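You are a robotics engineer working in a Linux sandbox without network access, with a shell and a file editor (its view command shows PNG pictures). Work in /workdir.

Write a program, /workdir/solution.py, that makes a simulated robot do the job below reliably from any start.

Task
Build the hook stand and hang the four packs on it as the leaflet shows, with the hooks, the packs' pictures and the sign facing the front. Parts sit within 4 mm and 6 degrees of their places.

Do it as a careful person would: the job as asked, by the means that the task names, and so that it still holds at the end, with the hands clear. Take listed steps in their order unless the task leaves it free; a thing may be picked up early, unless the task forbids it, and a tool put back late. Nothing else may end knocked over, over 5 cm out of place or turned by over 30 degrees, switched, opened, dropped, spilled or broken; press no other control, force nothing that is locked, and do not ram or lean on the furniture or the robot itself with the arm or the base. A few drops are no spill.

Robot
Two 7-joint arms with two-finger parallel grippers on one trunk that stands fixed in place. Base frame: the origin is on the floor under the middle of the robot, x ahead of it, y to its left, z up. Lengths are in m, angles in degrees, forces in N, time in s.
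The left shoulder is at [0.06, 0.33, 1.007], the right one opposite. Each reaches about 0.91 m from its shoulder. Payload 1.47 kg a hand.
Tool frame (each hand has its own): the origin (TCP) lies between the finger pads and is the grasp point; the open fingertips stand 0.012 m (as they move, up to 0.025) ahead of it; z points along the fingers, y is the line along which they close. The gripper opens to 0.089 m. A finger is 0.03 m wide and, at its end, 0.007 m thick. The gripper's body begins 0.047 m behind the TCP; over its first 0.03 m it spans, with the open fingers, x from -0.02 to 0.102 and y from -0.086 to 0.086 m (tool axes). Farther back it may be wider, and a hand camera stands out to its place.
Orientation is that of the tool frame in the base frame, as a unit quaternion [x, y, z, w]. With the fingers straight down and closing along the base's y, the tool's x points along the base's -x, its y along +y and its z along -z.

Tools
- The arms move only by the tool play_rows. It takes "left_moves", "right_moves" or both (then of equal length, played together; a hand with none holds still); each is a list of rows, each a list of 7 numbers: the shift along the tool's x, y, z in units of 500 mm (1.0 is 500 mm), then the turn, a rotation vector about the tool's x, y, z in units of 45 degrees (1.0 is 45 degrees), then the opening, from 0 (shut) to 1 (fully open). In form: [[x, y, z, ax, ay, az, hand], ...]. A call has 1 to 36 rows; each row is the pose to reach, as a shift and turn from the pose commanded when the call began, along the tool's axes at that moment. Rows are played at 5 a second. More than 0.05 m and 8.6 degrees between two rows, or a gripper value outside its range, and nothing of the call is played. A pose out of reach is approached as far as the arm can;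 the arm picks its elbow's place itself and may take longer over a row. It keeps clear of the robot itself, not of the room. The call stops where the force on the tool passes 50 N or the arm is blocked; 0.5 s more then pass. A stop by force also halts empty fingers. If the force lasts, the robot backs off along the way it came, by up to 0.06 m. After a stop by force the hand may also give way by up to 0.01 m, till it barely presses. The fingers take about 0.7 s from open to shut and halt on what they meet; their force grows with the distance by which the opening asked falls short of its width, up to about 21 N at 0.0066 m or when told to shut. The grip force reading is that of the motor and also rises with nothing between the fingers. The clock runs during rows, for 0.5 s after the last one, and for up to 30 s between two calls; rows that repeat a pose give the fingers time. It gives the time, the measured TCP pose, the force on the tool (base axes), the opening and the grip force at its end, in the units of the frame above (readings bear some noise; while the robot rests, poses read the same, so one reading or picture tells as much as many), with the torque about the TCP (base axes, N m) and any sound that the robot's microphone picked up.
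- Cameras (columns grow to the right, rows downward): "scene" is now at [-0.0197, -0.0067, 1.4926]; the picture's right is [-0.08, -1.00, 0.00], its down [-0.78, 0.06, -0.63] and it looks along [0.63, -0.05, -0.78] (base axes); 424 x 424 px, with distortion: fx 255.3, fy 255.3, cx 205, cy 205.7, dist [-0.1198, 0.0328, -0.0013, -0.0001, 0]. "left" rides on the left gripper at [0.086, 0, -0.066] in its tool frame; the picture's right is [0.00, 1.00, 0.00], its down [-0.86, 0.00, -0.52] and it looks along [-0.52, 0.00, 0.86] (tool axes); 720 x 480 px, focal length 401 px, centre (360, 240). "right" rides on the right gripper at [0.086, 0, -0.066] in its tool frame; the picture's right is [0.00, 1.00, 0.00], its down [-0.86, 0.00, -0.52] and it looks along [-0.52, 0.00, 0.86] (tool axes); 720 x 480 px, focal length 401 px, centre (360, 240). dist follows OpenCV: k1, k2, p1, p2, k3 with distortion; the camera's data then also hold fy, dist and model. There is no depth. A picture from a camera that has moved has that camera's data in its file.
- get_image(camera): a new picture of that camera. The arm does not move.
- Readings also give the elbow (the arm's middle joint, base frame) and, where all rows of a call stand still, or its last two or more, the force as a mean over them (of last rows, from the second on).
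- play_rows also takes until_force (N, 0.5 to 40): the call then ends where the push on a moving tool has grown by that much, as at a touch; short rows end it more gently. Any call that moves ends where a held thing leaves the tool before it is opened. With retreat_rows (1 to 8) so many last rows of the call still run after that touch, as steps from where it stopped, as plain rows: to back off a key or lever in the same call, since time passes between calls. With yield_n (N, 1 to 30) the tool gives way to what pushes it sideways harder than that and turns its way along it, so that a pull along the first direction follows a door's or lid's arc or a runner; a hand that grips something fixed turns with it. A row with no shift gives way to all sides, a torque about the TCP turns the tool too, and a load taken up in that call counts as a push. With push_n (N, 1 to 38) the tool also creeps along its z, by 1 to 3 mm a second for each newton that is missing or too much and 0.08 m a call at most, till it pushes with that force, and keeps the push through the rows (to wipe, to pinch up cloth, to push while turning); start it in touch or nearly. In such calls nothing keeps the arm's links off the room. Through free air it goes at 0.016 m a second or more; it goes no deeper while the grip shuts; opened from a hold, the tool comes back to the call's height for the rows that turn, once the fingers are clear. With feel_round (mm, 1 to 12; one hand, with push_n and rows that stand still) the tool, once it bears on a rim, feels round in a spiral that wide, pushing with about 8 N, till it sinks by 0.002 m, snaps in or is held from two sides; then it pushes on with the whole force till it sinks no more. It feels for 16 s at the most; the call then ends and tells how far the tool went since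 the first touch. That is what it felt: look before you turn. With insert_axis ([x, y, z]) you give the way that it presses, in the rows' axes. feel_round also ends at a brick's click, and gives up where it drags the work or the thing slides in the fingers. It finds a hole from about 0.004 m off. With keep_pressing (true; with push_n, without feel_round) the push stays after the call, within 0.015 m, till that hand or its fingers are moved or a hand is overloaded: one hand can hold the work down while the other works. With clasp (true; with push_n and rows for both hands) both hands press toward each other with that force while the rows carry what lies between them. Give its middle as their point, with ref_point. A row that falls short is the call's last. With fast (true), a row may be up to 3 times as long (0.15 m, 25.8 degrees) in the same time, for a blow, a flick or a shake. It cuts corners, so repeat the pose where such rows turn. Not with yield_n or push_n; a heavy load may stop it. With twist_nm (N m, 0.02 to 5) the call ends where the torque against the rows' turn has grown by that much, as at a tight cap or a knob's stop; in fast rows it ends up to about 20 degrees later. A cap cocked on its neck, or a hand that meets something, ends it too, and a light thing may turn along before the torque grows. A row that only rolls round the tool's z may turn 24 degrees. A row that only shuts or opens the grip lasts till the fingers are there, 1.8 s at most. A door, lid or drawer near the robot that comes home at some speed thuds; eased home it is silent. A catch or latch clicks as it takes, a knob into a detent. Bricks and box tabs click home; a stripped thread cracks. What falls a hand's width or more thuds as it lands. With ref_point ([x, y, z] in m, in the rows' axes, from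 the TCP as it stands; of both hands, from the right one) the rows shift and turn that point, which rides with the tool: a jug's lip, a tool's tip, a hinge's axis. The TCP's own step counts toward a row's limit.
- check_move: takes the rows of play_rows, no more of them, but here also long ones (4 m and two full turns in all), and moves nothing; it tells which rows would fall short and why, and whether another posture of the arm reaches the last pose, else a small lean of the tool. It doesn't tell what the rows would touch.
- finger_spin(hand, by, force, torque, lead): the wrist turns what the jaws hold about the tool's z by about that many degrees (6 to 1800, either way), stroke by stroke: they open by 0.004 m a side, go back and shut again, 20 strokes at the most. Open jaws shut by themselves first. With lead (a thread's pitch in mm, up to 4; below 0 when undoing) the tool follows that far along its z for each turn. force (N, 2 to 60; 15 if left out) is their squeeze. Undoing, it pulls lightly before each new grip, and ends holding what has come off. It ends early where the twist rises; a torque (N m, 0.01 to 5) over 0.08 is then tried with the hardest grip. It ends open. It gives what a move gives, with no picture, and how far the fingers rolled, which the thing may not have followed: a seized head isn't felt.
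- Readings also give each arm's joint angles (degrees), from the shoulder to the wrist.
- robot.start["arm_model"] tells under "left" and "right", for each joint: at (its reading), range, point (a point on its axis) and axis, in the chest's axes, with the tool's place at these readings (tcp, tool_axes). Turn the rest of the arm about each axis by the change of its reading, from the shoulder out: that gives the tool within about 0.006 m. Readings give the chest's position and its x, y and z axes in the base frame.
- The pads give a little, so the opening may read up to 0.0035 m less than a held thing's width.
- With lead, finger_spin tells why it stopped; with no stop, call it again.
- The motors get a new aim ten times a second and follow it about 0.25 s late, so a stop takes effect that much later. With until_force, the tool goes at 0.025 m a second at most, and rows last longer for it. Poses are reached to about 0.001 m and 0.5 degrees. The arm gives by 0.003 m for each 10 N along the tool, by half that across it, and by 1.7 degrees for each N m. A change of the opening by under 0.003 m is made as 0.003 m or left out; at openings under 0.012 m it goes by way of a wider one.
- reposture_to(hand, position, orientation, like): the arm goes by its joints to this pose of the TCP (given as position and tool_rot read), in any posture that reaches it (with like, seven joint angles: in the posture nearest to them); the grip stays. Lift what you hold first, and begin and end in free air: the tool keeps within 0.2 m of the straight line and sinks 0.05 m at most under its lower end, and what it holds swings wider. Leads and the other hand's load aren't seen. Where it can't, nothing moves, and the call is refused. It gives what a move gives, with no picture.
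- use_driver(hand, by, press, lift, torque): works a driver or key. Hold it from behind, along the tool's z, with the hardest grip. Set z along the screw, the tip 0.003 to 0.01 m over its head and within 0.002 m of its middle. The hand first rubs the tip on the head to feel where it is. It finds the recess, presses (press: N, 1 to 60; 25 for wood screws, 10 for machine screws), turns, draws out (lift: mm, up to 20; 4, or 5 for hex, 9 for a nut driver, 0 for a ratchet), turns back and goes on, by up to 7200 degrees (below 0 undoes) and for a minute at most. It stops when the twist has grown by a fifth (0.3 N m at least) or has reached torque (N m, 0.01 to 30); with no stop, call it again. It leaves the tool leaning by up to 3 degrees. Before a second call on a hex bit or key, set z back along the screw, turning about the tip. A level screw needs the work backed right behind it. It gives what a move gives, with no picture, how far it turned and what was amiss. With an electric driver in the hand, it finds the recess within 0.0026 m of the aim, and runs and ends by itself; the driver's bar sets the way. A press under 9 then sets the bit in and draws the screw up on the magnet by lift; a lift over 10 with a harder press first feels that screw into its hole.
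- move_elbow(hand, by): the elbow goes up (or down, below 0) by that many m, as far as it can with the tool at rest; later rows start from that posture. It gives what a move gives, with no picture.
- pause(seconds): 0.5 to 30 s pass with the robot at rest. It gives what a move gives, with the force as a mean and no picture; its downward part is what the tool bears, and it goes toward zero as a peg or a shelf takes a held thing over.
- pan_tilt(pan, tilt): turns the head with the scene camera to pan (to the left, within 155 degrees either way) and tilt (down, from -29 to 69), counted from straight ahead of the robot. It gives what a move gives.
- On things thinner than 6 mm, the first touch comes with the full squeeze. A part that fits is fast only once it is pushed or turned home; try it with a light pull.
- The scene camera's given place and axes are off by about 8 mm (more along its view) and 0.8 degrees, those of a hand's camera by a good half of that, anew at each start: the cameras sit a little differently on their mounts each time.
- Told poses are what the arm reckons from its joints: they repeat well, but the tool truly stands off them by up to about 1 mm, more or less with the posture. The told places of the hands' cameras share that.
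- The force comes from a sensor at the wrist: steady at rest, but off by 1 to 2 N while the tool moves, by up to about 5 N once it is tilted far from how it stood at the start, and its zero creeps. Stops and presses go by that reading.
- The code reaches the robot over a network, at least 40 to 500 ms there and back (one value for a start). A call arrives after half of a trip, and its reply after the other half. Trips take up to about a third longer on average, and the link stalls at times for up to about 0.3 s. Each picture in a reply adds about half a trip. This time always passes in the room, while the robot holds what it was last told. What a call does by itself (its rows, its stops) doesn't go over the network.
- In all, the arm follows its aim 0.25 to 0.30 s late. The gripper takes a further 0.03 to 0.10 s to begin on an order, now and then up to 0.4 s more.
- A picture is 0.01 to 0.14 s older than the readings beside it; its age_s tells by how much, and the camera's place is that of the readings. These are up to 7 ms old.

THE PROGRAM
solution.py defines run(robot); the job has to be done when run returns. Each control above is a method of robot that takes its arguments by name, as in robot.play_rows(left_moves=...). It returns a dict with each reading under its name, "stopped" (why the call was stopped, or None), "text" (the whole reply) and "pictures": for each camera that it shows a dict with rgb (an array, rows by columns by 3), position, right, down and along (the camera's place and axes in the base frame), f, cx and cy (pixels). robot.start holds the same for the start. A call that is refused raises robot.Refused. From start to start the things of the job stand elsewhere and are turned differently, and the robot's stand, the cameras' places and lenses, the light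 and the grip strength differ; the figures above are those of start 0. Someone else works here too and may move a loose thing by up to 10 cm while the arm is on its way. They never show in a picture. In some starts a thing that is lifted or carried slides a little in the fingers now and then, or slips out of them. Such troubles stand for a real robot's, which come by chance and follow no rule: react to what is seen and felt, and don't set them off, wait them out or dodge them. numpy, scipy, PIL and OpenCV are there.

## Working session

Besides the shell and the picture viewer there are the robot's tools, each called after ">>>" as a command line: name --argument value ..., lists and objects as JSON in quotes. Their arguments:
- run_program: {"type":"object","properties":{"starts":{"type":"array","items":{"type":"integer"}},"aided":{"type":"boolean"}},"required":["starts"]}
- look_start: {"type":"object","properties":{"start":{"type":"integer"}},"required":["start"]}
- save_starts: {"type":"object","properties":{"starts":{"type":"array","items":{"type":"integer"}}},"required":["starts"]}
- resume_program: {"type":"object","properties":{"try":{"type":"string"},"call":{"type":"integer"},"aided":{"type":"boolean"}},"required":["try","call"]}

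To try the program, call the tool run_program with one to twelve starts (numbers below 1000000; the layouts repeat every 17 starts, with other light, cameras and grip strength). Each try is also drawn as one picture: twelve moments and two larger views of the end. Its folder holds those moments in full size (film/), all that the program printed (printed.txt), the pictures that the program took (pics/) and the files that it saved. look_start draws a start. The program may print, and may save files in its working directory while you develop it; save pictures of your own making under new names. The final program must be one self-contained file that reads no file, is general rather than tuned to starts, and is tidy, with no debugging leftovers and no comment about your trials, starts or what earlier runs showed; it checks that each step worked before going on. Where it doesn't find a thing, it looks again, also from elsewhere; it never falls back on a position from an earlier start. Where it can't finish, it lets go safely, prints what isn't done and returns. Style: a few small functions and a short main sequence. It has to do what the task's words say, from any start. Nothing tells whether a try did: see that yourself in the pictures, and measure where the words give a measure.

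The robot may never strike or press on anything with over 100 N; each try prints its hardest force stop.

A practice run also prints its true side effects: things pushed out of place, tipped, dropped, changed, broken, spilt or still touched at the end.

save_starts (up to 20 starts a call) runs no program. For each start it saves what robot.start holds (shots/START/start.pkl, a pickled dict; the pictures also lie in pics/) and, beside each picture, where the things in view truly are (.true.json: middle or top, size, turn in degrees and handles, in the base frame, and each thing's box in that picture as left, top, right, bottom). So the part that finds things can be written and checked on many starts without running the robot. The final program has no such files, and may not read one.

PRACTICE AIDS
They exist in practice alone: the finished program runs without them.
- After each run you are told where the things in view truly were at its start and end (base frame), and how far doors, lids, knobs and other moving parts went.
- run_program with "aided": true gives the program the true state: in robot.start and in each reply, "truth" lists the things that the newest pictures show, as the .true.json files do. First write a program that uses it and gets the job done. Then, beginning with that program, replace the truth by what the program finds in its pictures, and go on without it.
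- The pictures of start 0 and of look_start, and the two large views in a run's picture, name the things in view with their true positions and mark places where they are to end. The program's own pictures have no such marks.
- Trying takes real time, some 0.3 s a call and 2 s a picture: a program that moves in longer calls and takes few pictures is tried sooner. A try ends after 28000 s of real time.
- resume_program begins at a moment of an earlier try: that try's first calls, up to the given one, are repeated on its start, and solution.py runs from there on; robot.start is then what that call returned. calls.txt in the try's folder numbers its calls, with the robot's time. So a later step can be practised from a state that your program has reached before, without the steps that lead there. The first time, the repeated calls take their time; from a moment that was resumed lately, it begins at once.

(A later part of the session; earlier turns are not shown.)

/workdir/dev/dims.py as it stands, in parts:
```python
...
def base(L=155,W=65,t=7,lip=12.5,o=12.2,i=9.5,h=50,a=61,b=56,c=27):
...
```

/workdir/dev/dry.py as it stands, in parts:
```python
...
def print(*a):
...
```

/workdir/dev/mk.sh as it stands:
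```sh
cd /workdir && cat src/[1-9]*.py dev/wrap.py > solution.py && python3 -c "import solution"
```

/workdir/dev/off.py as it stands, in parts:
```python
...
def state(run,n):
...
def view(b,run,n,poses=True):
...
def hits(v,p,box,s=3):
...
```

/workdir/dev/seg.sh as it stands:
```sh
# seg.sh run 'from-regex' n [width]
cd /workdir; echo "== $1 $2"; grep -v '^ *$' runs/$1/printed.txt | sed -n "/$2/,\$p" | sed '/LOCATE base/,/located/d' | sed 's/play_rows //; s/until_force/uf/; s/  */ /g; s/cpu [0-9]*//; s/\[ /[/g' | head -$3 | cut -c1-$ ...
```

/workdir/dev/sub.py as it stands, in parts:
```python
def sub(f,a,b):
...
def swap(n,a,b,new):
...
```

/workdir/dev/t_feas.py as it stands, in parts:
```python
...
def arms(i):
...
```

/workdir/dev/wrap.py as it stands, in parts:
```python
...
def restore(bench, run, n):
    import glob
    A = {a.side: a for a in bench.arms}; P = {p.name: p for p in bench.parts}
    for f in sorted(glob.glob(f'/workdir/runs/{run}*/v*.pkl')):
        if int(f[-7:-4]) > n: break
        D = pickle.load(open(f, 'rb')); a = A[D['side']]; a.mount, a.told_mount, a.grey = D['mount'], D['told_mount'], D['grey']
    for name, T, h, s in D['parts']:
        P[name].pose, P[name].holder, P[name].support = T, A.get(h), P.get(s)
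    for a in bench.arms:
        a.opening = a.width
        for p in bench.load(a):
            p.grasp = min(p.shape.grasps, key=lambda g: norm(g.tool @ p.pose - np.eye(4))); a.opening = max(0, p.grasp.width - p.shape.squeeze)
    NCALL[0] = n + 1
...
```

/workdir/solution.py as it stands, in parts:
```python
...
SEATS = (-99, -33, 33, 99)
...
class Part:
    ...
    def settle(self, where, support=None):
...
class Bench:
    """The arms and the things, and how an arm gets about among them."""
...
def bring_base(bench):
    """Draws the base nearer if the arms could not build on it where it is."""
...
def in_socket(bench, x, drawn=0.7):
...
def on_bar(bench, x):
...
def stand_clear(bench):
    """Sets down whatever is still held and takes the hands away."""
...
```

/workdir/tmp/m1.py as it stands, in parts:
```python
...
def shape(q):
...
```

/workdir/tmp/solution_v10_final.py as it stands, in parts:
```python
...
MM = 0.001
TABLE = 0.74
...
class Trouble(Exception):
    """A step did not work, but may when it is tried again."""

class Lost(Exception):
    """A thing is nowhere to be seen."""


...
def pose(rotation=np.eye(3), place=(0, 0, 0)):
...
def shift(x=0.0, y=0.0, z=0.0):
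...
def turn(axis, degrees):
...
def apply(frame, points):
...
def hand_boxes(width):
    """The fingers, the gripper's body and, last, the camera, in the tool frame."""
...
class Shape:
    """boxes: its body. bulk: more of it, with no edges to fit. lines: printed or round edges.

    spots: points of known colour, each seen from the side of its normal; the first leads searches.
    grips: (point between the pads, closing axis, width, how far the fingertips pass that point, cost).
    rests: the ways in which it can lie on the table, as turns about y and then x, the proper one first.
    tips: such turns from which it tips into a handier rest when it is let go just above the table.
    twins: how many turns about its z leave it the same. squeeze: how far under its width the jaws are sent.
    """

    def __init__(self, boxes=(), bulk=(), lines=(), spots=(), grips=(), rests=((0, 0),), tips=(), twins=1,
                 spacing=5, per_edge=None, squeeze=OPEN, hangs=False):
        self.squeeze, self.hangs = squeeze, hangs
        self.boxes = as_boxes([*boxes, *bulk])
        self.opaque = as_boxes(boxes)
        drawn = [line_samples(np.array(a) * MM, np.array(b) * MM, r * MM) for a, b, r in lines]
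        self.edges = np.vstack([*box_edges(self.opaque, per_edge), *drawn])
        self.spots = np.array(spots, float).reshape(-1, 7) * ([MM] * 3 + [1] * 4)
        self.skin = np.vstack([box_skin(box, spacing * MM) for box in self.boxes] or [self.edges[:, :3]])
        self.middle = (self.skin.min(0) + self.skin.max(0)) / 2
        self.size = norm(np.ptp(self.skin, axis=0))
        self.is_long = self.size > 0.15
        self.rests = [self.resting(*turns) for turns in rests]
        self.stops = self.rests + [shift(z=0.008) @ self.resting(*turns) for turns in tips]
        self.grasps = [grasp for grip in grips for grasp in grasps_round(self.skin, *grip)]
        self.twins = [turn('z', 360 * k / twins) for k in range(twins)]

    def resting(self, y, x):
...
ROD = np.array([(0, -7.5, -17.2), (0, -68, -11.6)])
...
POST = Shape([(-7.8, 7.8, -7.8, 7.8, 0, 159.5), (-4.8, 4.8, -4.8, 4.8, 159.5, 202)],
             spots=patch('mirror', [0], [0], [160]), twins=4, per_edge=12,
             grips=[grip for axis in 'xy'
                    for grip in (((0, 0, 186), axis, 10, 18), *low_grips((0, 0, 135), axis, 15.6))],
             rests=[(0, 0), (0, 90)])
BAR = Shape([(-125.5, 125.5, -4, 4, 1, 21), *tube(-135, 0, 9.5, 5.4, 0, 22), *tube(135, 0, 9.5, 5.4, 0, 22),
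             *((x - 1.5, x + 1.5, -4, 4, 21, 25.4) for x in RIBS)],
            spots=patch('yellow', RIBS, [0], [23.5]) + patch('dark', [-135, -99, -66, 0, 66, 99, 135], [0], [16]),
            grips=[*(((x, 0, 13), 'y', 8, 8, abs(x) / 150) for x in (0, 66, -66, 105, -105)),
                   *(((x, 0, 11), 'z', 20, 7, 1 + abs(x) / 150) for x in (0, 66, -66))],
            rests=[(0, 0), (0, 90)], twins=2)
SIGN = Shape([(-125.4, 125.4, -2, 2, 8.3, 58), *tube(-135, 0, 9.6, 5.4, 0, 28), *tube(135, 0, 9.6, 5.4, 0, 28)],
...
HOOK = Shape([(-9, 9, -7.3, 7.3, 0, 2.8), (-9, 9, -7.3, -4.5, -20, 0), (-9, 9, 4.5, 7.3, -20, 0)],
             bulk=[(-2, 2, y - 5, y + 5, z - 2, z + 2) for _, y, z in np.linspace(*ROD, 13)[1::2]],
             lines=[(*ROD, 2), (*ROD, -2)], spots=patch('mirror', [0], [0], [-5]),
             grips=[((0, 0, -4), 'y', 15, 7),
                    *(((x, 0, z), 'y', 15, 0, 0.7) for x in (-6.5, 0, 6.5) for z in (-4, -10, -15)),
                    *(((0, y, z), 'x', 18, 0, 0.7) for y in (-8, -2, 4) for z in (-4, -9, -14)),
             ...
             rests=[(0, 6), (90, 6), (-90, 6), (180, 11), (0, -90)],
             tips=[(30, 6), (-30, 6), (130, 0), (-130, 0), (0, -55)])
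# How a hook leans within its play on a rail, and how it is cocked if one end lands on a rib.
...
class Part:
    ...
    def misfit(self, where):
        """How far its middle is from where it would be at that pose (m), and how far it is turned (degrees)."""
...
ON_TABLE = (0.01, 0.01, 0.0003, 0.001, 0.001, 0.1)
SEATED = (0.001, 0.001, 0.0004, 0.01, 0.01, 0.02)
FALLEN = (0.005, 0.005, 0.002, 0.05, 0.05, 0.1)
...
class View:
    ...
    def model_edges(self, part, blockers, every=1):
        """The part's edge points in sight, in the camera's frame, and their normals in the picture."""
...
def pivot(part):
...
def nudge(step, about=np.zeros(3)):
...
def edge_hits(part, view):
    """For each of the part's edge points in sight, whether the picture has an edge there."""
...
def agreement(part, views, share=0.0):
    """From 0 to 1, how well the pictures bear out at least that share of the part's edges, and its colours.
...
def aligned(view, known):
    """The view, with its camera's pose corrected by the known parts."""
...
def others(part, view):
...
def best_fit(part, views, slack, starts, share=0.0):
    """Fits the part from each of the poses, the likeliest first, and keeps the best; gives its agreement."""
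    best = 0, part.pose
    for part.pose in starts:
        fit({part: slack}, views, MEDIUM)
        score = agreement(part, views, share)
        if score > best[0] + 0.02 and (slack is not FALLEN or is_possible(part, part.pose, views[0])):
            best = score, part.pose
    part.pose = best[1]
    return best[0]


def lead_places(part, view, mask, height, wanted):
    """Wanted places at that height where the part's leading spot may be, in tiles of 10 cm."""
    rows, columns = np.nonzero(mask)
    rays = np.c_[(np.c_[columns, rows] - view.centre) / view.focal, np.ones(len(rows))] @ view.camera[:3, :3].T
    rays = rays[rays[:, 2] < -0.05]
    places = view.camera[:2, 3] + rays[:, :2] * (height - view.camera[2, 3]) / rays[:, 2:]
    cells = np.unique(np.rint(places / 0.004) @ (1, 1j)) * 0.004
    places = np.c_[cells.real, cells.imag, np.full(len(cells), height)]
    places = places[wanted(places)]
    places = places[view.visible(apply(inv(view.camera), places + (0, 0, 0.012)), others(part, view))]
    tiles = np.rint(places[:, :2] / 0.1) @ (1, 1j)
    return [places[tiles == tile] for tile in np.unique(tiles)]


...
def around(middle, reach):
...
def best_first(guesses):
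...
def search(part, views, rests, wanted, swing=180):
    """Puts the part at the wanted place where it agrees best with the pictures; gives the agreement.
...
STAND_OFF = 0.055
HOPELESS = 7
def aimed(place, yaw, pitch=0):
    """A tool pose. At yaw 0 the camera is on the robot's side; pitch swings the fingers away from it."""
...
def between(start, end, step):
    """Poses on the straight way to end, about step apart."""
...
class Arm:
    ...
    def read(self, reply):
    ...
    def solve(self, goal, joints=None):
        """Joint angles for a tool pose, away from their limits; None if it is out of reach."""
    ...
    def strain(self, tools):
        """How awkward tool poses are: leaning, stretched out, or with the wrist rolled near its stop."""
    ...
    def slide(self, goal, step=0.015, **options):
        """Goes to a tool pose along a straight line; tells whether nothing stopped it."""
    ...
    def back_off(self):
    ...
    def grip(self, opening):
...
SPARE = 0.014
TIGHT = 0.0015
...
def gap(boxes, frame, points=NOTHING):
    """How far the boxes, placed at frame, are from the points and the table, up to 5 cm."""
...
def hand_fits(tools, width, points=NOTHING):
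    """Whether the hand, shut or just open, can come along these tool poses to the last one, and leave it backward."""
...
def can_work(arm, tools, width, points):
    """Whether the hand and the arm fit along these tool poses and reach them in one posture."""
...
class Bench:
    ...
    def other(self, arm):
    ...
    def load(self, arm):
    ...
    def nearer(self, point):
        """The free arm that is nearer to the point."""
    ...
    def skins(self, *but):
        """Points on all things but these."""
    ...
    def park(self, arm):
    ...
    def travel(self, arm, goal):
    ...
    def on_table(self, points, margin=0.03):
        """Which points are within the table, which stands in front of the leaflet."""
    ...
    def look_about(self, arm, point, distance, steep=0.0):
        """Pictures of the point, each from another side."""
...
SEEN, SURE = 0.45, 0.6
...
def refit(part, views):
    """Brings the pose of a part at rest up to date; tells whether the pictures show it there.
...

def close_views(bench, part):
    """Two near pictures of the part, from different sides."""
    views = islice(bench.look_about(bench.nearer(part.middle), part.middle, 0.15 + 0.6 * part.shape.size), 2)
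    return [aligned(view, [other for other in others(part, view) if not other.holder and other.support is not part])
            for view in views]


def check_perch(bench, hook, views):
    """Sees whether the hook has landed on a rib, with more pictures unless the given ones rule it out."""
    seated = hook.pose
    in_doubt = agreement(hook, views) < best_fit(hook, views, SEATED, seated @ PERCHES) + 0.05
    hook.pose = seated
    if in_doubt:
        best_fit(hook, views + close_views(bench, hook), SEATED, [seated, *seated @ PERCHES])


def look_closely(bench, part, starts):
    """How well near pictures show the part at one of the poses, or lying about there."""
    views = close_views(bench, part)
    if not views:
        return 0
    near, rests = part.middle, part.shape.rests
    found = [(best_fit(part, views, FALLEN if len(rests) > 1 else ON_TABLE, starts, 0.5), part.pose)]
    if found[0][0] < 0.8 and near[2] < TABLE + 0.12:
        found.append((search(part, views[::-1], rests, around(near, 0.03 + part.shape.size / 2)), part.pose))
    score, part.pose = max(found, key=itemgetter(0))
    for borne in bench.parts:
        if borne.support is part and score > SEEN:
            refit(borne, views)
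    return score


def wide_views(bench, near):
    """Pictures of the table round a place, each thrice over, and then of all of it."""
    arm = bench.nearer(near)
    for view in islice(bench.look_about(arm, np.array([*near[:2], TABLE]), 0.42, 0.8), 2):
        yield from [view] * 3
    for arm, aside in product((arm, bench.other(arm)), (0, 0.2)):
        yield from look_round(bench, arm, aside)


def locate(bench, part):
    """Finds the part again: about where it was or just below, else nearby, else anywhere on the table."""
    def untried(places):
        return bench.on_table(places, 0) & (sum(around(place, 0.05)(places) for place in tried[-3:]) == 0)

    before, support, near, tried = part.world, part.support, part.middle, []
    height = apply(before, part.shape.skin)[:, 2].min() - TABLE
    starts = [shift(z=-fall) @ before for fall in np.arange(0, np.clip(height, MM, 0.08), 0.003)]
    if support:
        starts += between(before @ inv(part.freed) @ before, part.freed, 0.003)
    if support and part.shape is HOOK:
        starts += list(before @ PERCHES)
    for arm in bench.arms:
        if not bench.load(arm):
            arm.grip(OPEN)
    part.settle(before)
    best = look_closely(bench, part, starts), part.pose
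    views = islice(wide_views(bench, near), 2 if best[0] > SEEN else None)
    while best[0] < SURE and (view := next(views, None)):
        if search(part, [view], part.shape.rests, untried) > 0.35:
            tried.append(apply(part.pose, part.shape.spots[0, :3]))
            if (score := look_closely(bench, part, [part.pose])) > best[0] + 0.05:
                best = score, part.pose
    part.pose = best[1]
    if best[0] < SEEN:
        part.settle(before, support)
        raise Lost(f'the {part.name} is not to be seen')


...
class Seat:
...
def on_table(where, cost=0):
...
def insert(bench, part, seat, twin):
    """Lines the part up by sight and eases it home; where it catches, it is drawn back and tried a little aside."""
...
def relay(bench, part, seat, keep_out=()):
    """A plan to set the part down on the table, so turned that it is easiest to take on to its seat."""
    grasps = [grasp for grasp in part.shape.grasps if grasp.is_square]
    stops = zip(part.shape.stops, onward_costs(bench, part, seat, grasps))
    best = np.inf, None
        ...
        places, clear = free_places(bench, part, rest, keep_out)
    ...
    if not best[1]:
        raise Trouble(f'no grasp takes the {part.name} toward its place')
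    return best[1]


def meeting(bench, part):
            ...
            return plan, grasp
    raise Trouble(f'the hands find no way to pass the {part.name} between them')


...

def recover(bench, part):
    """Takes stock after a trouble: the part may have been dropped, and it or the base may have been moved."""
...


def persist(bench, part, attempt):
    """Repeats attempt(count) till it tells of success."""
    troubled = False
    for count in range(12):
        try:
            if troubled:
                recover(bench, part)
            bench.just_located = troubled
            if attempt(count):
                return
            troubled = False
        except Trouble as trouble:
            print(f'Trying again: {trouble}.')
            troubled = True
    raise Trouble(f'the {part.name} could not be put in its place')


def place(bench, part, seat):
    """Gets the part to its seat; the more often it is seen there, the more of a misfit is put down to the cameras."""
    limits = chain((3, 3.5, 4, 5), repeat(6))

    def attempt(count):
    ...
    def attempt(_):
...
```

View /workdir/tmp/a.png

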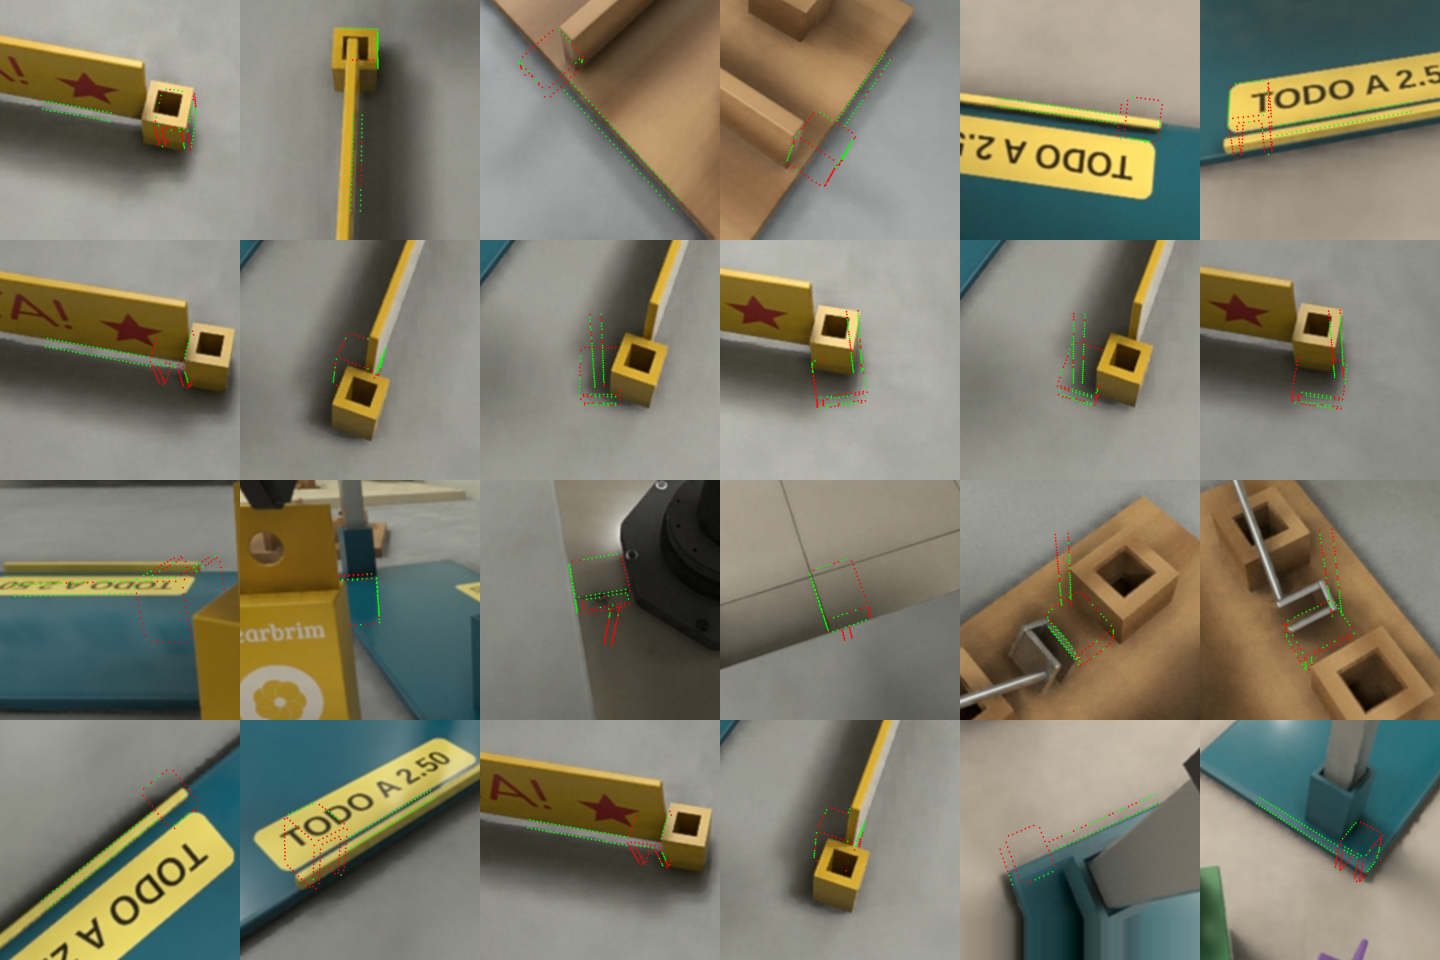

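```bash
cd /workdir && cat > tmp/k5.py <<'E'
import sys; sys.path.insert(0,'dev')
from off import *
S.print=lambda *a,**k:None
R=pickle.load(open('tmp/k3a.pkl','rb'))+pickle.load(open('tmp/k3b.pkl','rb')); T=[]
leans=[HOOK.resting(y,x+d) for y,x in [(0, 6), (90, 6), (-90, 6), (180, 11)] for d in (22,-22)]
for r in R:
    mid=apply(r['pose'],HOOK.middle)
    if not ((r['run']=='031_start9' and norm(mid[:2]-(.555,.355))<.05) or r['n'][1] in (297,298)) or 'hook' not in r['name']: continue
    b,v1=state(r['run']+'/',r['n'][0]); v2=view(b,r['run']+'/',r['n'][1]); p=[q for q in b.parts if q.name==r['name']][0]; V=[v1,v2]
    for v,m in zip(V,r['mounts']): v.mount=m
    t=time.time(); s=search(p,V[::-1],HOOK.rests+leans,around(mid,.03+p.shape.size/2)); t=time.time()-t
    a=(r['run'][9:],r['n'],'%.2f -> %.2f'%(r['score'],s),np.int32(p.middle*1000),np.int32(100*p.pose[2,:3]),'%.1fs'%t)
    for k in range(2): s=best_fit(p,V,FALLEN,[p.pose]+[nudge(np.r_[0,0,0,d*ax],about)@p.pose for ax in p.pose[:3,:3].T for d in (.2,-.2,.4,-.4) for about in (pivot(p),p.middle)],.66)
    print(*a,'-> %.2f'%s,np.int32(p.middle*1000),np.int32(100*p.pose[2,:3]))
    if len(T)<12:
      for v in V: T.append(cv2.resize(hits(v,p,(600,600)),(240,240),interpolation=cv2.INTER_AREA) if len(v.model_edges(p,v.parts)[0]) else np.zeros((240,240,3),np.uint8))
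while len(T)%6: T.append(T[0]*0)
cv2.imwrite('tmp/a.png',np.vstack([np.hstack(T[i:i+6]) for i in range(0,len(T),6)]))
E
OMP_NUM_THREADS=1 timeout 550 python3 tmp/k5.py; sh dev/seg.sh 031_start6 'DROP cross' 14; python3 dev/ov.py 031_start6 $(grep -o 'v[0-9]* best cross' runs/031_start6/printed.txt | head -4 | tr -dc '0-9\n' | sort -u | head -2) >/dev/null; cp tmp/a.png tmp/b.png; OMP_NUM_THREADS=1 timeout 500 python3 tmp/k5.py >/dev/null
```

```text
11 (293, 298) 0.70 -> 0.79 [554 170 755] [ 98 -18   0] 1.7s -> 0.88 [554 168 752] [99 -9  0]
9 (284, 287) 0.55 -> 0.62 [557 356 774] [ 90 -41   0] 1.7s -> 0.74 [556 355 778] [ 86 -50  -8]
9 (378, 381) 0.49 -> 0.62 [554 358 775] [ 92 -39   0] 1.8s -> 0.83 [555 355 780] [ 83 -54  -5]
9 (503, 506) 0.52 -> 0.44 [554 347 797] [-86  49  -3] 1.0s -> 0.52 [559 343 799] [-83  48 -24]
9 (525, 528) 0.50 -> 0.64 [554 359 777] [ 92 -38   1] 2.0s -> 0.73 [554 355 782] [ 79 -60  -1]
9 (562, 565) 0.48 -> 0.45 [547 364 774] [ -4 -22 -97] 2.0s -> 0.50 [553 360 774] [ -7 -29 -95]
9 (617, 620) 0.43 -> 0.51 [558 362 789] [ 94 -31   7] 2.1s -> 0.58 [559 363 791] [ 93 -34  10]
9 (764, 767) 0.46 -> 0.54 [548 359 773] [ 95 -30   0] 2.0s -> 0.75 [554 356 780] [ 82 -56   2]
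9 (770, 773) 0.49 -> 0.58 [553 360 777] [ 93 -34   8] 1.7s -> 0.72 [553 356 782] [ 82 -56  -2]
9 (804, 807) 0.50 -> 0.67 [554 359 776] [ 92 -37   1] 1.9s -> 0.75 [554 357 777] [ 88 -46   0]
9 (879, 882) 0.52 -> 0.48 [555 358 778] [-96 -27   3] 1.4s -> 0.58 [553 356 779] [-84 -53   2]
9 (1178, 1181) 0.54 -> 0.56 [554 357 776] [ 95 -30  -4] 1.8s -> 0.86 [555 355 779] [ 84 -54  -1]
9 (1224, 1227) 0.48 -> 0.65 [554 358 776] [ 92 -38   0] 1.8s -> 0.75 [554 356 777] [ 84 -52  10]
9 (1275, 1278) 0.52 -> 0.55 [557 358 781] [ 94 -32   1] 1.8s -> 0.81 [555 355 779] [ 84 -53  -1]
2 (292, 297) 0.62 -> 0.62 [640 267 757] [-99  11   0] 1.3s -> 0.80 [640 266 754] [-96  26  -1]
== 031_start6 DROP cross
DROP cross bar 0.49 [571.3 -376.1 900.6]
Trying again: injected drop.
#94 LOCATE cross bar
 v102 best cross bar 2 0.05 [570.8 -374.3 901. ] err [-55.2 23.7 148. ] yaw 3.2 tilt 2.7/144 
 v105 best cross bar 1 0.27 [558.9 -523.1 752.6] err [-67.1 -125.1 -0.4] yaw -1.3 tilt 84.5/144 
 v105 best cross bar 1 0.27 [558.9 -523.1 752.6] err [-67.1 -125.1 -0.4] yaw -1.3 tilt 84.5/144 
 v105 best cross bar 1 0.27 [558.9 -523.1 752.6] err [-67.1 -125.1 -0.4] yaw -1.3 tilt 84.5/144 
 v108 best cross bar 1 0.46 [628. -398. 749.6] err [2. 0. -3.4] yaw 0.8 tilt 91.1/144 
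 v114 best cross bar 2 0.32 [627. -397.7 751.9] err [1. 0.3 -1.1] yaw 0.6 tilt 89.9/144 
 v111 best cross bar 2 0.30 [626.3 -397.6 752.8] err [0.3 0.4 -0.2] yaw 0.3 tilt 89.5/144 
 v108 best cross bar 1 0.31 [509.6 -595.2 750.4] err [-116.4 -197.2 -2.6] yaw -32.6 tilt 88.5/144 
 v108 best cross bar 1 0.31 [509.6 -595.2 750.4] err [-116.4 -197.2 -2.6] yaw -32.6 tilt 88.5/144 
 v117 best cross bar 1 0.15 [501.8 -581.3 752.8] err [-124.2 -183.3 -0.2] yaw -31.7 tilt 0.9/144 
 v120 best cross bar 1 0.19 [597.4 -453.8 749.1] err [-28.6 -55.8 -3.9] yaw 0.3 tilt 90.5/144 
```

View /workdir/tmp/a.png

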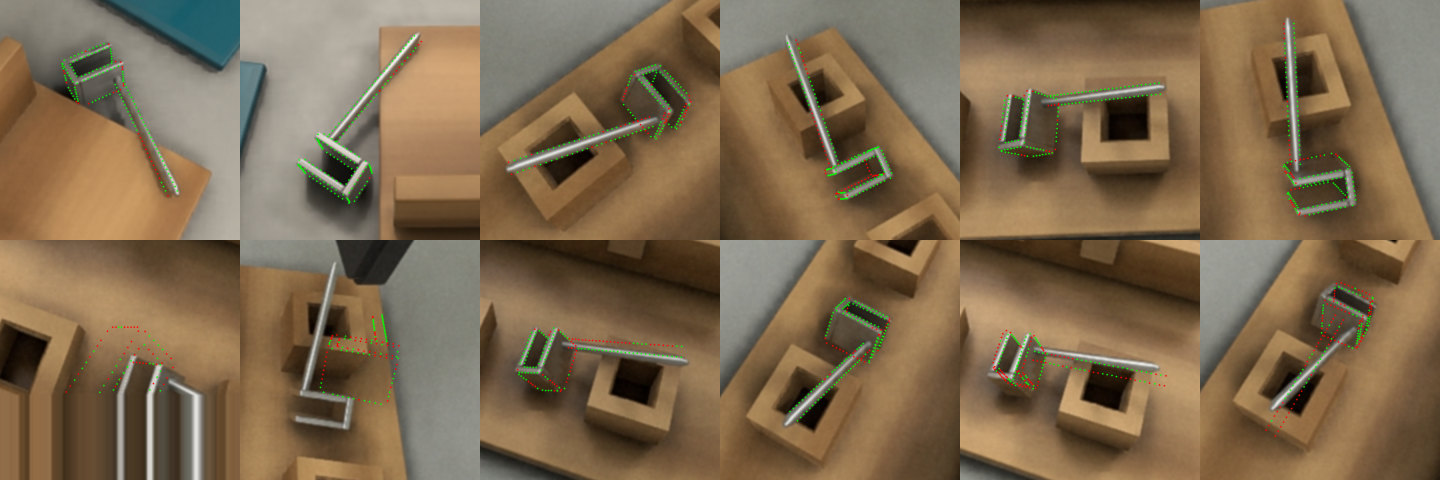

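View /workdir/tmp/b.png

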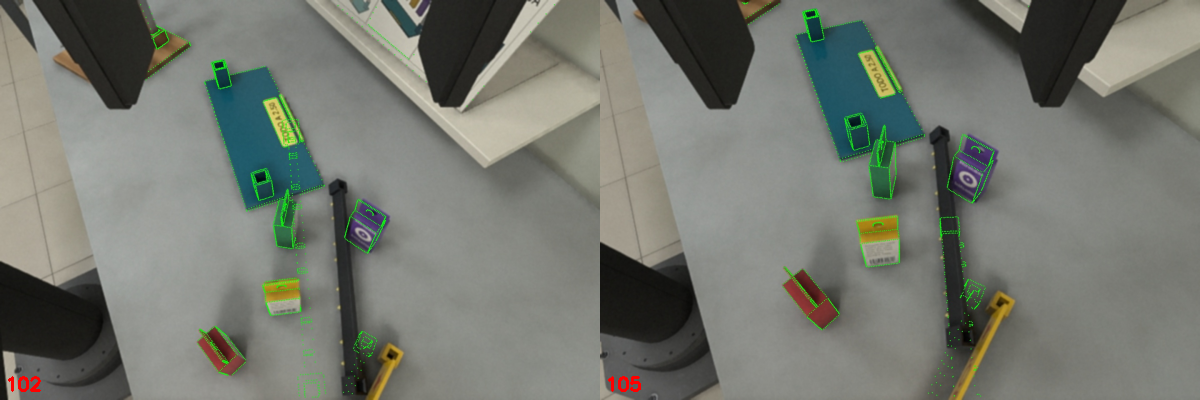

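```bash
cd /workdir && cat dev/sub.py && cat > tmp/e.py <<'E'
exec(open('dev/sub.py').read())
sub(1,'''class Lost(Exception):''','''class NoGrasp(Trouble):
    """No hand can take a thing onward from where it is."""


class Lost(Exception):''')
sub(1,'''    tips: such turns from which it tips into a handier rest when it is let go just above the table.
''','''    tips: such turns from which it tips into a handier rest when it is let go just above the table.
    leans: such turns in which it may come to lie against another thing.
''')
sub(1,'''rests=((0, 0),), tips=(), twins=1,
''','''rests=((0, 0),), tips=(), leans=(), twins=1,
''')
sub(1,'''        self.size = norm(''','''        self.balance = np.average(self.boxes.mean(2), 0, np.ptp(self.boxes, axis=2).prod(1)) if boxes else self.middle
        self.size = norm(''')
sub(1,'''        self.grasps = [grasp for grip''','''        self.lies = self.rests + [self.resting(*turns) for turns in leans]
        self.grasps = [grasp for grip''')
sub(1,'''            rests=[(0, 0), (0, 90)], twins=2)''','''            rests=[(0, 0), (0, 90), (0, 145)], twins=2)''')
sub(1,'''(-130, 0), (0, -55)])''','''(-130, 0), (0, -55)],
             leans=[(0, -25), (90, -25), (-90, -25), (180, -25)])''')
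sub(2,'''def lead_places(''','''def rock(part, views, share):
    """Turns a fallen part this way and that for as long as it then fits better; gives its agreement."""
    before, score = 0, best_fit(part, views, FALLEN, [part.pose], share)
    while score > before + 0.04:
        turned = [nudge(np.r_[0, 0, 0, angle * axis], about) @ part.pose for axis in part.pose[:3, :3].T
                  for angle in (0.2, -0.2, 0.4, -0.4) for about in (pivot(part), part.middle)]
        before, score = score, best_fit(part, views, FALLEN, [part.pose, *turned], share)
    return score


def lead_places(''')
swap(5,'def close_views(','def check_perch(','''def close_views(bench, part):
    """Pictures of the part from different sides, the nearest first."""
    arm, point = bench.nearer(part.middle), part.middle
    for distance in np.array([0.15, 0.25]) + 0.6 * part.shape.size:
        for view in bench.look_about(arm, point, distance):
            known = [other for other in others(part, view) if not other.holder and other.support is not part]
            yield aligned(view, known)


''')
sub(5,'''views + close_views(bench, hook), SEATED''','''[*views, *islice(close_views(bench, hook), 2)], SEATED''')
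swap(5,'def look_closely(','def wide_views(','''def look_closely(bench, part, expected=()):
    """How well near pictures show the part at one of the expected poses, or lying about where it is thought to be.

    Bare metal has no colour to tell it from other things' edges, so it counts less where it is not expected.
    """
    sides, near, lies = close_views(bench, part), part.middle, part.shape.lies
    views, is_low = list(islice(sides, 2)), near[2] < TABLE + 0.12
    if not views:
        return 0
    found = [(best_fit(part, views, FALLEN if len(lies) > 1 else ON_TABLE, expected or [part.pose], 0.5), part.pose)]
    if found[0][0] < 0.8 and is_low:
        found.append((search(part, views[::-1], lies, around(near, 0.03 + part.shape.size / 2)), part.pose))
    score, part.pose = max(found, key=itemgetter(0))
    if len(lies) > 1 and not any(np.less(part.misfit(where), (0.008, 12)).all() for where in expected):
        if 0.3 < score < 0.8 and (score := rock(part, views, 0.66)) > 0.55:
            score = rock(part, [*views, *islice(close_views(bench, part), 2, 4)], 1)
        score -= 0.17 * (part.shape in (POST, HOOK))
    for borne in bench.parts:
        if borne.support is part and score > SEEN:
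            refit(borne, views)
    return score


''')
sub(5,'''part.shape.rests, untried)''','''part.shape.lies, untried)''')
sub(5,'''look_closely(bench, part, [part.pose]))''','''look_closely(bench, part))''')
sub(5,'''[*views, *islice(close_views(bench, part), 2, 4)], 1)''','''[*views, *islice(sides, 2)], 1)''')
sub(6,'''raise Trouble(f'no grasp takes''','''raise NoGrasp(f'no grasp takes''')
sub(6,'''raise Trouble(f'the hands find no way''','''raise NoGrasp(f'the hands find no way''')
sub(6,'''def recover(bench, part):''','''def sweeps(bench, part):
    """Gains and level shifts that take the part through free space toward the arms or away from other things."""
    skin, points = apply(part.world, part.shape.skin[::1 + len(part.shape.skin) // 200]), bench.skins(part)
    flat, lengths = (1, 1, 0.15), np.arange(0, 0.16, 0.005)
    taken = cKDTree(points[points[:, 2] > skin[:, 2].min() + 0.004] * flat)
    for course in range(0, 360, 20):
        moves = np.outer(lengths, turn('z', course)[:3, 0])
        clear = taken.query((skin + moves[:, None]) * flat)[0].min(1) * bench.on_table(part.middle + moves, 0.06)
        is_free = np.minimum.accumulate(clear > np.minimum(0.008, 0.15 * lengths - 0.003))
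        reach = np.min([norm(part.middle + moves - arm.points[0], axis=1) for arm in bench.arms], 0)
        ease = 2 * np.minimum(clear, 0.05) - np.maximum(reach, 0.55)
        yield from ((ease[k] - ease[0], moves[k]) for k in (6, 12, 20, 30) if is_free[k] and ease[k] > ease[0] + 0.005)


def strokes(bench, part):
    """Arms and tool poses by which shut fingers would push the part along one of its sweeps, the best first."""
    skin, tips = apply(part.world, part.shape.skin), hand_boxes(0)[[0, 4]]
    tools = [aimed(apply(part.world, part.shape.balance), yaw, pitch) @ turn('z', roll)
             for yaw, pitch, roll in product(range(0, 360, 30), (0, 20, 35, 50, 65), range(0, 360, 90))]
    tools = np.array([shift(z=max(skin[:, 2].min() - TABLE, 0) + 0.003 - gap(tips, tool)) @ tool for tool in tools])
    for _, move in best_first(sweeps(bench, part)):
        strains = np.array([arm.strain(tools) + arm.strain(shift(*move) @ tools) for arm in bench.arms])
        for a, k in zip(*np.unravel_index(strains.argsort(None)[:(strains < HOPELESS).sum()], strains.shape)):
            backs = (shift(*-back * move / norm(move)) @ tools[k] for back in np.arange(0.02, 0.2, 0.01))
            start = next((tool for tool in backs if gap(hand_boxes(SPARE), tool, skin) > TIGHT), None)
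            if start is not None and hand_fits([start], 0, skin):
                yield bench.arms[a], [start, *between(start, shift(*move) @ start, 0.02)]


def rake(bench, part):
    """Pushes a thing that no grasp gets at toward open ground."""
    points = bench.skins(part)
    for arm, way in strokes(bench, part):
        if all(can_work(arm, way[::step], 0, points) for step in (-1, 1)):
            arm.grip(0)
            bench.travel(arm, way[0] @ shift(z=-STAND_OFF))
            if arm.slide(way[0], until_force=4):
                arm.slide(way[-1], step=0.005, until_force=6)
                part.pose = shift(*(arm.tool - way[0])[:2, 3]) @ part.pose
            arm.back_off()
            bench.park(arm)
            return


def recover(bench, part):''')
swap(6,'def persist(','def place(','''def persist(bench, part, attempt):
    """Repeats attempt(count) till it tells of success."""
    last = None
    for count in range(14):
        try:
            if isinstance(last, NoGrasp) and not (part.holder or part.support):
                rake(bench, part)
            if last:
                recover(bench, part)
            bench.just_located = bool(last)
            if attempt(count):
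                return
            last = None
        except Trouble as trouble:
            print(f'Trying again: {trouble}.')
            last = trouble
    raise Trouble(f'the {part.name} could not be put in its place')


''')
E
python3 tmp/e.py && sh dev/mk.sh && cat tmp/res1.py && for s in 1 11 13 6 9 2; do echo $s; grep -A2 '^DROP' runs/031_start$s/printed.txt | grep 'DROP\|LOCATE' | paste - - | awk '{print $2,$3,$(NF-2)}' | tr '\n' ';'; echo; done; grep -B3 -m1 'no grasp takes the cross' runs/031_start13/printed.txt | cut -c1-120;  grep -B2 -m1 'no grasp takes the hook 2' runs/031_start11/printed.txt | cut -c1-120; grep 'best hook 3.*\[86' runs/031_start11/printed.txt | head -3
```

```text
def sub(f,a,b):
    import glob
    f=glob.glob(f'/workdir/src/{f}_*.py')[0] if isinstance(f,int) else f
    s=open(f).read(); assert s.count(a)==1,(f,a,s.count(a)); open(f,'w').write(s.replace(a,b))
def swap(n,a,b,new):
    import glob
    f=glob.glob(f'/workdir/src/{n}_*.py')[0] if isinstance(n,int) else n
    s=open(f).read(); i=s.index(a); j=s.index(b,i) if b else len(s); open(f,'w').write(s[:i]+new+s[j:])

def _run(robot):
    b = Bench(robot); restore(b, '027_start103', 549)
    place(b, b.sign, on_pins(b, 190)); stand_clear(b)
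1
cross bar #48;post 1 #141;
11
post 1 #79;cross bar #158;hook 1 #268;hook 2 #366;hook 3 #1069;hook 4 #1635;
13
sign 0.01 #45;cross bar #93;post 1 #469;hook 1 #582;hook 2 #705;
6
sign 0.85 #46;cross bar #86;
9
post 1 #46;cross bar #161;hook 4 #251;hook 3 #1507;
2
cross bar #46;post 1 #160;hook 2 #270;hook 3 #392;hook 1 #1639;
  v118 best cross bar 2 0.79 [ 571.3 -192.4  749.9] err [-1.7 -0.4 -0.1] yaw -0.1 tilt 87.5/90 cpu 51
  v115 best cross bar 2 0.79 [ 571.3 -192.4  750. ] err [-1.7 -0.4 -0. ] yaw -0.1 tilt 87.6/90 cpu 52
  #118 located, moved [ -28.3   -6.1 -139.5][  -8.6  119.9 -125.4] err [-1.7 -0.4 -0.1] yaw -0.1 tilt 87.5/90
Trying again: no grasp takes the cross bar toward its place.
  v449 best hook 2 1 0.72 [649.6  36.3 757.1] err [-44.4  33.3  10.1] yaw 90.5 tilt 5.3/167 cpu 130
  #449 located, moved [ -66.6   48.2 -292.8][  4.    4.2 100.2] err [-44.4  33.3  10.1] yaw 90.5 tilt 5.3/167
Trying again: no grasp takes the hook 2 toward its place.
  v1133 best hook 3 1 0.81 [860.1 143.2 746.4] err [-0.9  0.2  0.4] yaw 6.7 tilt 89.4/90 cpu 690
```

```bash
cd /workdir && cat > tmp/e.py <<'E'
exec(open('dev/sub.py').read())
sub(5,'''    sides, near, lies = close_views(bench, part), part.middle, part.shape.lies
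    views, is_low = list(islice(sides, 2)), near[2] < TABLE + 0.12
    if not views:
        return 0
''','''    views = close_views(bench, part)
    if not views:
        return 0
    near, lies = part.middle, part.shape.lies
''')
sub(5,'and is_low:','and near[2] < TABLE + 0.12:')
sub(5,'[*views, *islice(sides, 2)], 1)','close_views(bench, part, 4) or views, 1)')
sub(5,'[*views, *islice(close_views(bench, hook), 2)]','views + close_views(bench, hook)')
swap(5,'def close_views(','def check_perch(','''def close_views(bench, part, count=2):
    """Pictures of the part from different sides, as near as the camera gets."""
    views = chain.from_iterable(bench.look_about(bench.nearer(part.middle), part.middle, off + 0.6 * part.shape.size)
                                for off in (0.15, 0.25))
    return [aligned(view, [other for other in others(part, view) if not other.holder and other.support is not part])
            for view in islice(views, count)]


''')
swap(5,'    views = islice(wide_views(bench, near), 2','    part.pose = best[1]\n    if best[0] < SEEN','''    views, second_looks = wide_views(bench, near), 2
    while best[0] < SURE and second_looks and (view := next(views, None)):
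        second_looks -= best[0] > SEEN
        if search(part, [view], part.shape.lies, untried) > 0.35:
            tried.append(apply(part.pose, part.shape.spots[0, :3]))
            if (score := look_closely(bench, part)) > max(best[0] + 0.05 * (best[0] > SEEN), SEEN):
                best = score, part.pose
''')
E
python3 tmp/e.py && sh dev/mk.sh && cat > tmp/k6.py <<'E'
import sys; sys.path.insert(0,'dev')
from off import *
S.print=lambda *a,**k:None
for run,n,name,c in [('031_start1',182,'post 1',None),('031_start13',118,'cross bar',None),('031_start11',780,'hook 2',(.694,.003,.747)),('031_start11',1133,'hook 3',(.861,.143,.746)),('031_start6',114,'cross bar',(.626,-.398,.753))]:
    b,v=state(run+'/',n); p=[q for q in b.parts if q.name==name][0]
    if name=='hook 3': b.hooks[1].pose=None
    if c: print('search %.2f'%search(p,[aligned(v,others(p,v))],p.shape.lies,around(c,.05)),np.int32(p.middle*1000),np.int32(p.pose[2,:3]*100))
    print(name,'base',np.int32(b.base.pose[:2,3]*1000),np.int32(b.base.pose[:2,0]*100),'leaflet',np.int32(b.leaflet.pose[:2,3]*1000))
    t=time.time(); W=best_first(sweeps(b,p)); print(len(W),[(round(g,3),*np.int32(m[:2]*1000).tolist()) for g,m in W[:6]],'%.1fs'%(time.time()-t))
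    pts=b.skins(p); k=0
    for arm,way in strokes(b,p):
        k+=1
        if all(can_work(arm,way[::s],0,pts) for s in (-1,1)): print('  OK',k,arm.side,np.int32(way[0][:3,3]*1000),np.int32(way[-1][:3,3]*1000),'z',np.int32(way[0][:3,2]*100),'x',np.int32(way[0][:3,0]*100)); break
    print('  tried',k,'%.1fs'%(time.time()-t),flush=True)
E
OMP_NUM_THREADS=1 timeout 550 python3 tmp/k6.py | sed 's/np.float64//g'
```

```text
post 1 base [620 150] [ 59 -80] leaflet [981 101]
9 [((0.112), -74, 129), ((0.059), -49, 86), ((0.038), -26, 147), ((0.036), -29, 51), ((0.028), -17, 98), ((0.019), -14, 25)] 0.1s
  OK 80 left [826 153 770] [796 204 770] z [ 66  38 -64] x [55 32 76]
  tried 80 0.7s
cross bar base [ 738 -115] [  0 -99] leaflet [974 -76]
13 [((0.079), -17, 98), ((0.05), 17, 98), ((0.05), 30, 51), ((0.05), -26, 147), ((0.04), 10, 59), ((0.033), -10, 59)] 0.2s
  OK 284 right [ 535 -253  767] [ 565 -201  767] z [   0    0 -100] x [-50 -86   0]
  tried 284 1.9s
search 0.92 [693   2 745] [ -1  22 -97]
hook 2 base [574 -44] [-13 -99] leaflet [929 -23]
22 [((0.106), 26, -147), ((0.08), 17, -98), ((0.061), 30, -51), ((0.049), 10, -59), ((0.04), 30, 51), ((0.037), 22, -19)] 0.0s
  tried 2338 6.0s
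search 0.82 [859 143 748] [99  9 -4]
hook 3 base [574 -44] [-13 -99] leaflet [929 -23]
30 [((0.167), -140, -51), ((0.142), -114, 96), ((0.115), -114, -96), ((0.104), -100, 0), ((0.098), -93, 34), ((0.09), -74, 129)] 0.0s
  tried 302 1.3s
search 0.40 [ 626 -398  754] [  1  59 -80]
cross bar base [644 -95] [16 98] leaflet [ 927 -115]
0 [] 0.1s
  tried 0 0.2s
```

```bash
cd /workdir && cat > tmp/k7.py <<'E'
import sys,collections; sys.path.insert(0,'dev')
from off import *
S.print=lambda *a,**k:None
for run,n,name,c in [('031_start11',780,'hook 2',(.694,.003,.765)),('031_start11',1133,'hook 3',(.861,.143,.765))]:
    b,v=state(run+'/',n); p=[q for q in b.parts if q.name==name][0]
    if name=='hook 3': b.hooks[1].pose=None
    search(p,[aligned(v,others(p,v))],p.shape.lies,around(c,.05)); print('balance',apply(p.pose,HOOK.balance)*1000,'tip',apply(p.pose,ROD[1]*MM)*1000,'board',b.board.middle*1000)
    pts=b.skins(p); C=collections.Counter(); ok=[]
    for arm,yaw,pitch,roll in product(b.arms,range(-90,91,15),range(0,85,10),range(0,360,45)):
        t=aimed(c,yaw,pitch)@turn('z',roll); t=shift(z=.003-gap(hand_boxes(0)[[0,4]],t))@t
        if not hand_fits([t],0): C['table']+=1
        elif not hand_fits([t],0,pts): C['hand']+=1
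        elif arm.solve(t) is None: C['reach']+=1
        elif not can_work(arm,[t],0,pts): C['limb']+=1
        else: ok.append((arm.side[0],yaw,pitch,roll))
    print(C,len(ok),str(ok[:60]).replace("'",'').replace(', ',' '))
b,v1=state('031_start6/',111); v2=view(b,'031_start6/',114); p=b.bar; V=[aligned(v,others(p,v)) for v in (v1,v2)]
print(search(p,V[::-1],BAR.lies,around((.626,-.398),.18)),p.middle*1000,p.pose[2,:3]*100,rock(p,V,.66),[np.mean(edge_hits(p,v)) for v in V],[agreement(p,[v]) for v in V])
cv2.imwrite('tmp/a.png',np.hstack([cv2.resize(hits(v,p,(1300,1300)),(650,650),interpolation=cv2.INTER_AREA) for v in V]))
E
OMP_NUM_THREADS=1 timeout 550 python3 tmp/k7.py | sed 's/np.float64//g'
```

```text
balance [674.    0.9 750.7] tip [731.3   4.5 740.1] board [612.9 269.5 765.1]
Counter({'table': 1404, 'hand': 340, 'limb': 112, 'reach': 16}) 0 []
balance [866.5 162.9 750.7] tip [849.5 107.4 745.1] board [612.9 269.5 765.1]
Counter({'table': 1404, 'hand': 468}) 0 []
0.587040181097906 [ 626.8 -397.9  752.8] [ -0.1  59.6 -80.3] 0.58941216140272 [(0.823943661971831), (0.7655172413793103)] [(0.823943661971831), (0.4052738336713996)]
```

View /workdir/tmp/a.png

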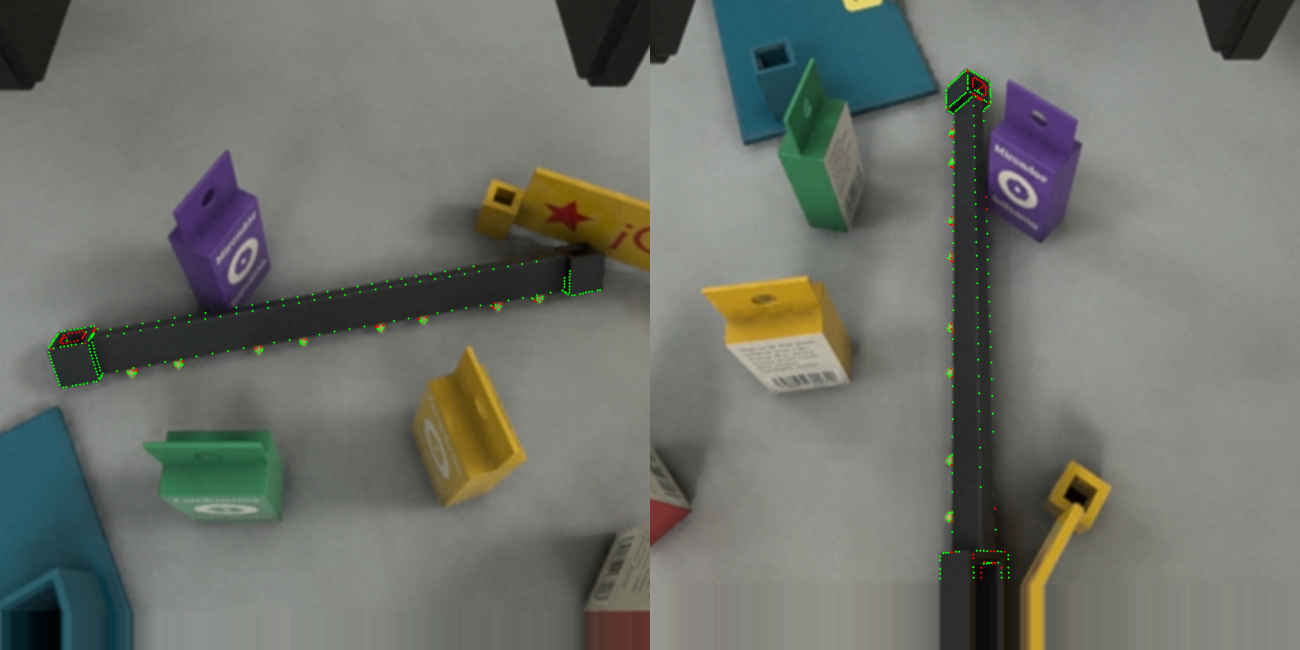

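```bash
cd /workdir && sed -n '248,253p' runs/031_start9/calls.txt | cut -c1-110; ls runs/031_start9/v2[3-6]*.pkl; cat > tmp/res2.py <<'E'

def _run(robot):
    run, n = open('/workdir/tmp/case.txt').read().split(); n = int(n)
    b = Bench(robot); restore(b, run, n)
    for p in b.parts:
        if p.holder: p.settle(p.world)
    if run == '031_start9':
        p = b.hooks[3]; p.settle(shift(*np.array([.5124, .371, .8807]) - p.middle) @ p.world); recover(b, p); place(b, p, on_bar(b, SEATS[3]))
    if run == '031_start1':
        place(b, b.posts[0], in_socket(b, .135))
    if run in ('031_start13', '031_start6'):
        recover(b, b.bar); bring_base(b)
    print('PLACED'); stand_clear(b)
E
sed -i "s#glob.glob(f'/workdir/runs/{run}\*/v\*.pkl'))#glob.glob(f'/workdir/runs/{run}/v*.pkl'), key=lambda f: int(f.split('/v')[-1][:-4]))#; s#if int(f\[-7:-4\]) > n#if int(f.split('/v')[-1][:-4]) > n#" dev/wrap.py; grep -n 'glob.glob' dev/wrap.py; sh dev/mk.sh; cat tmp/res2.py >> solution.py; echo 031_start9 251 > tmp/case.txt
```

```text
248 523.2 s play_rows
249 525.1 s pause
250 527.1 s play_rows
251 529.7 s play_rows
252 531.9 s play_rows
253 533.5 s play_rows
runs/031_start9/v230.pkl
runs/031_start9/v234.pkl
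runs/031_start9/v241.pkl
runs/031_start9/v257.pkl
runs/031_start9/v260.pkl
runs/031_start9/v266.pkl
runs/031_start9/v269.pkl
110:    for f in sorted(glob.glob(f'/workdir/runs/{run}/v*.pkl'), key=lambda f: int(f.split('/v')[-1][:-4])):
```

>>> resume_program --try "031_start9" --call 251 --aided true

```text
start 9: the program ran to its end; ended at 886 s after 162 calls; force stops 0; side effects: none; picture: runs/032_start9/film.png
truly, at the start (base frame, m): stand base middle [0.533, -0.011, 0.765], turned 89.0 degrees; stand post middle [0.562, 0.37, 0.853], turned -109.0 degrees; stand post middle [0.533, 0.284, 0.853], turned -109.0 degrees; cross bar middle [0.774, 0.11, 0.753], turned -66.0 degrees; display hook middle [0.47, 0.429, 0.78], turned -109.0 degrees; display hook middle [0.455, 0.384, 0.78], turned -109.0 degrees; display hook middle [0.44, 0.338, 0.78], turned -109.0 degrees; display hook middle [0.424, 0.293, 0.78], turned -109.0 degrees; hair tie pack middle [0.589, -0.242, 0.788], turned 57.0 degrees; dental floss pack middle [0.674, -0.252, 0.788], turned -48.0 degrees; plaster pack middle [0.42, -0.134, 0.788], turned -21.0 degrees; lip balm pack middle [0.684, -0.191, 0.788], turned -99.0 degrees; offer sign middle [0.366, 0.058, 0.769], turned -88.0 degrees; parts board middle [0.49, 0.346, 0.765], turned -109.0 degrees
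truly, at the end (base frame, m): stand base middle [0.533, -0.011, 0.765], turned 89.0 degrees; stand post middle [0.5, -0.146, 0.849], turned -91.0 degrees; stand post middle [0.505, 0.124, 0.849], turned -1.0 degrees; cross bar middle [0.503, -0.011, 0.921], turned -91.0 degrees; display hook middle [0.535, 0.087, 0.919], turned 89.0 degrees; display hook middle [0.455, 0.384, 0.78], turned -109.0 degrees; display hook middle [0.439, 0.338, 0.78], turned -109.0 degrees; display hook middle [0.424, 0.293, 0.78], turned -109.0 degrees; hair tie pack middle [0.589, -0.242, 0.788], turned 57.0 degrees; dental floss pack middle [0.674, -0.252, 0.788], turned -48.0 degrees; plaster pack middle [0.42, -0.134, 0.788], turned -21.0 degrees; lip balm pack middle [0.684, -0.191, 0.788], turned -99.0 degrees; offer sign middle [0.366, 0.058, 0.769], turned -88.0 degrees; parts board middle [0.49, 0.346, 0.765], turned -109.0 degrees
```

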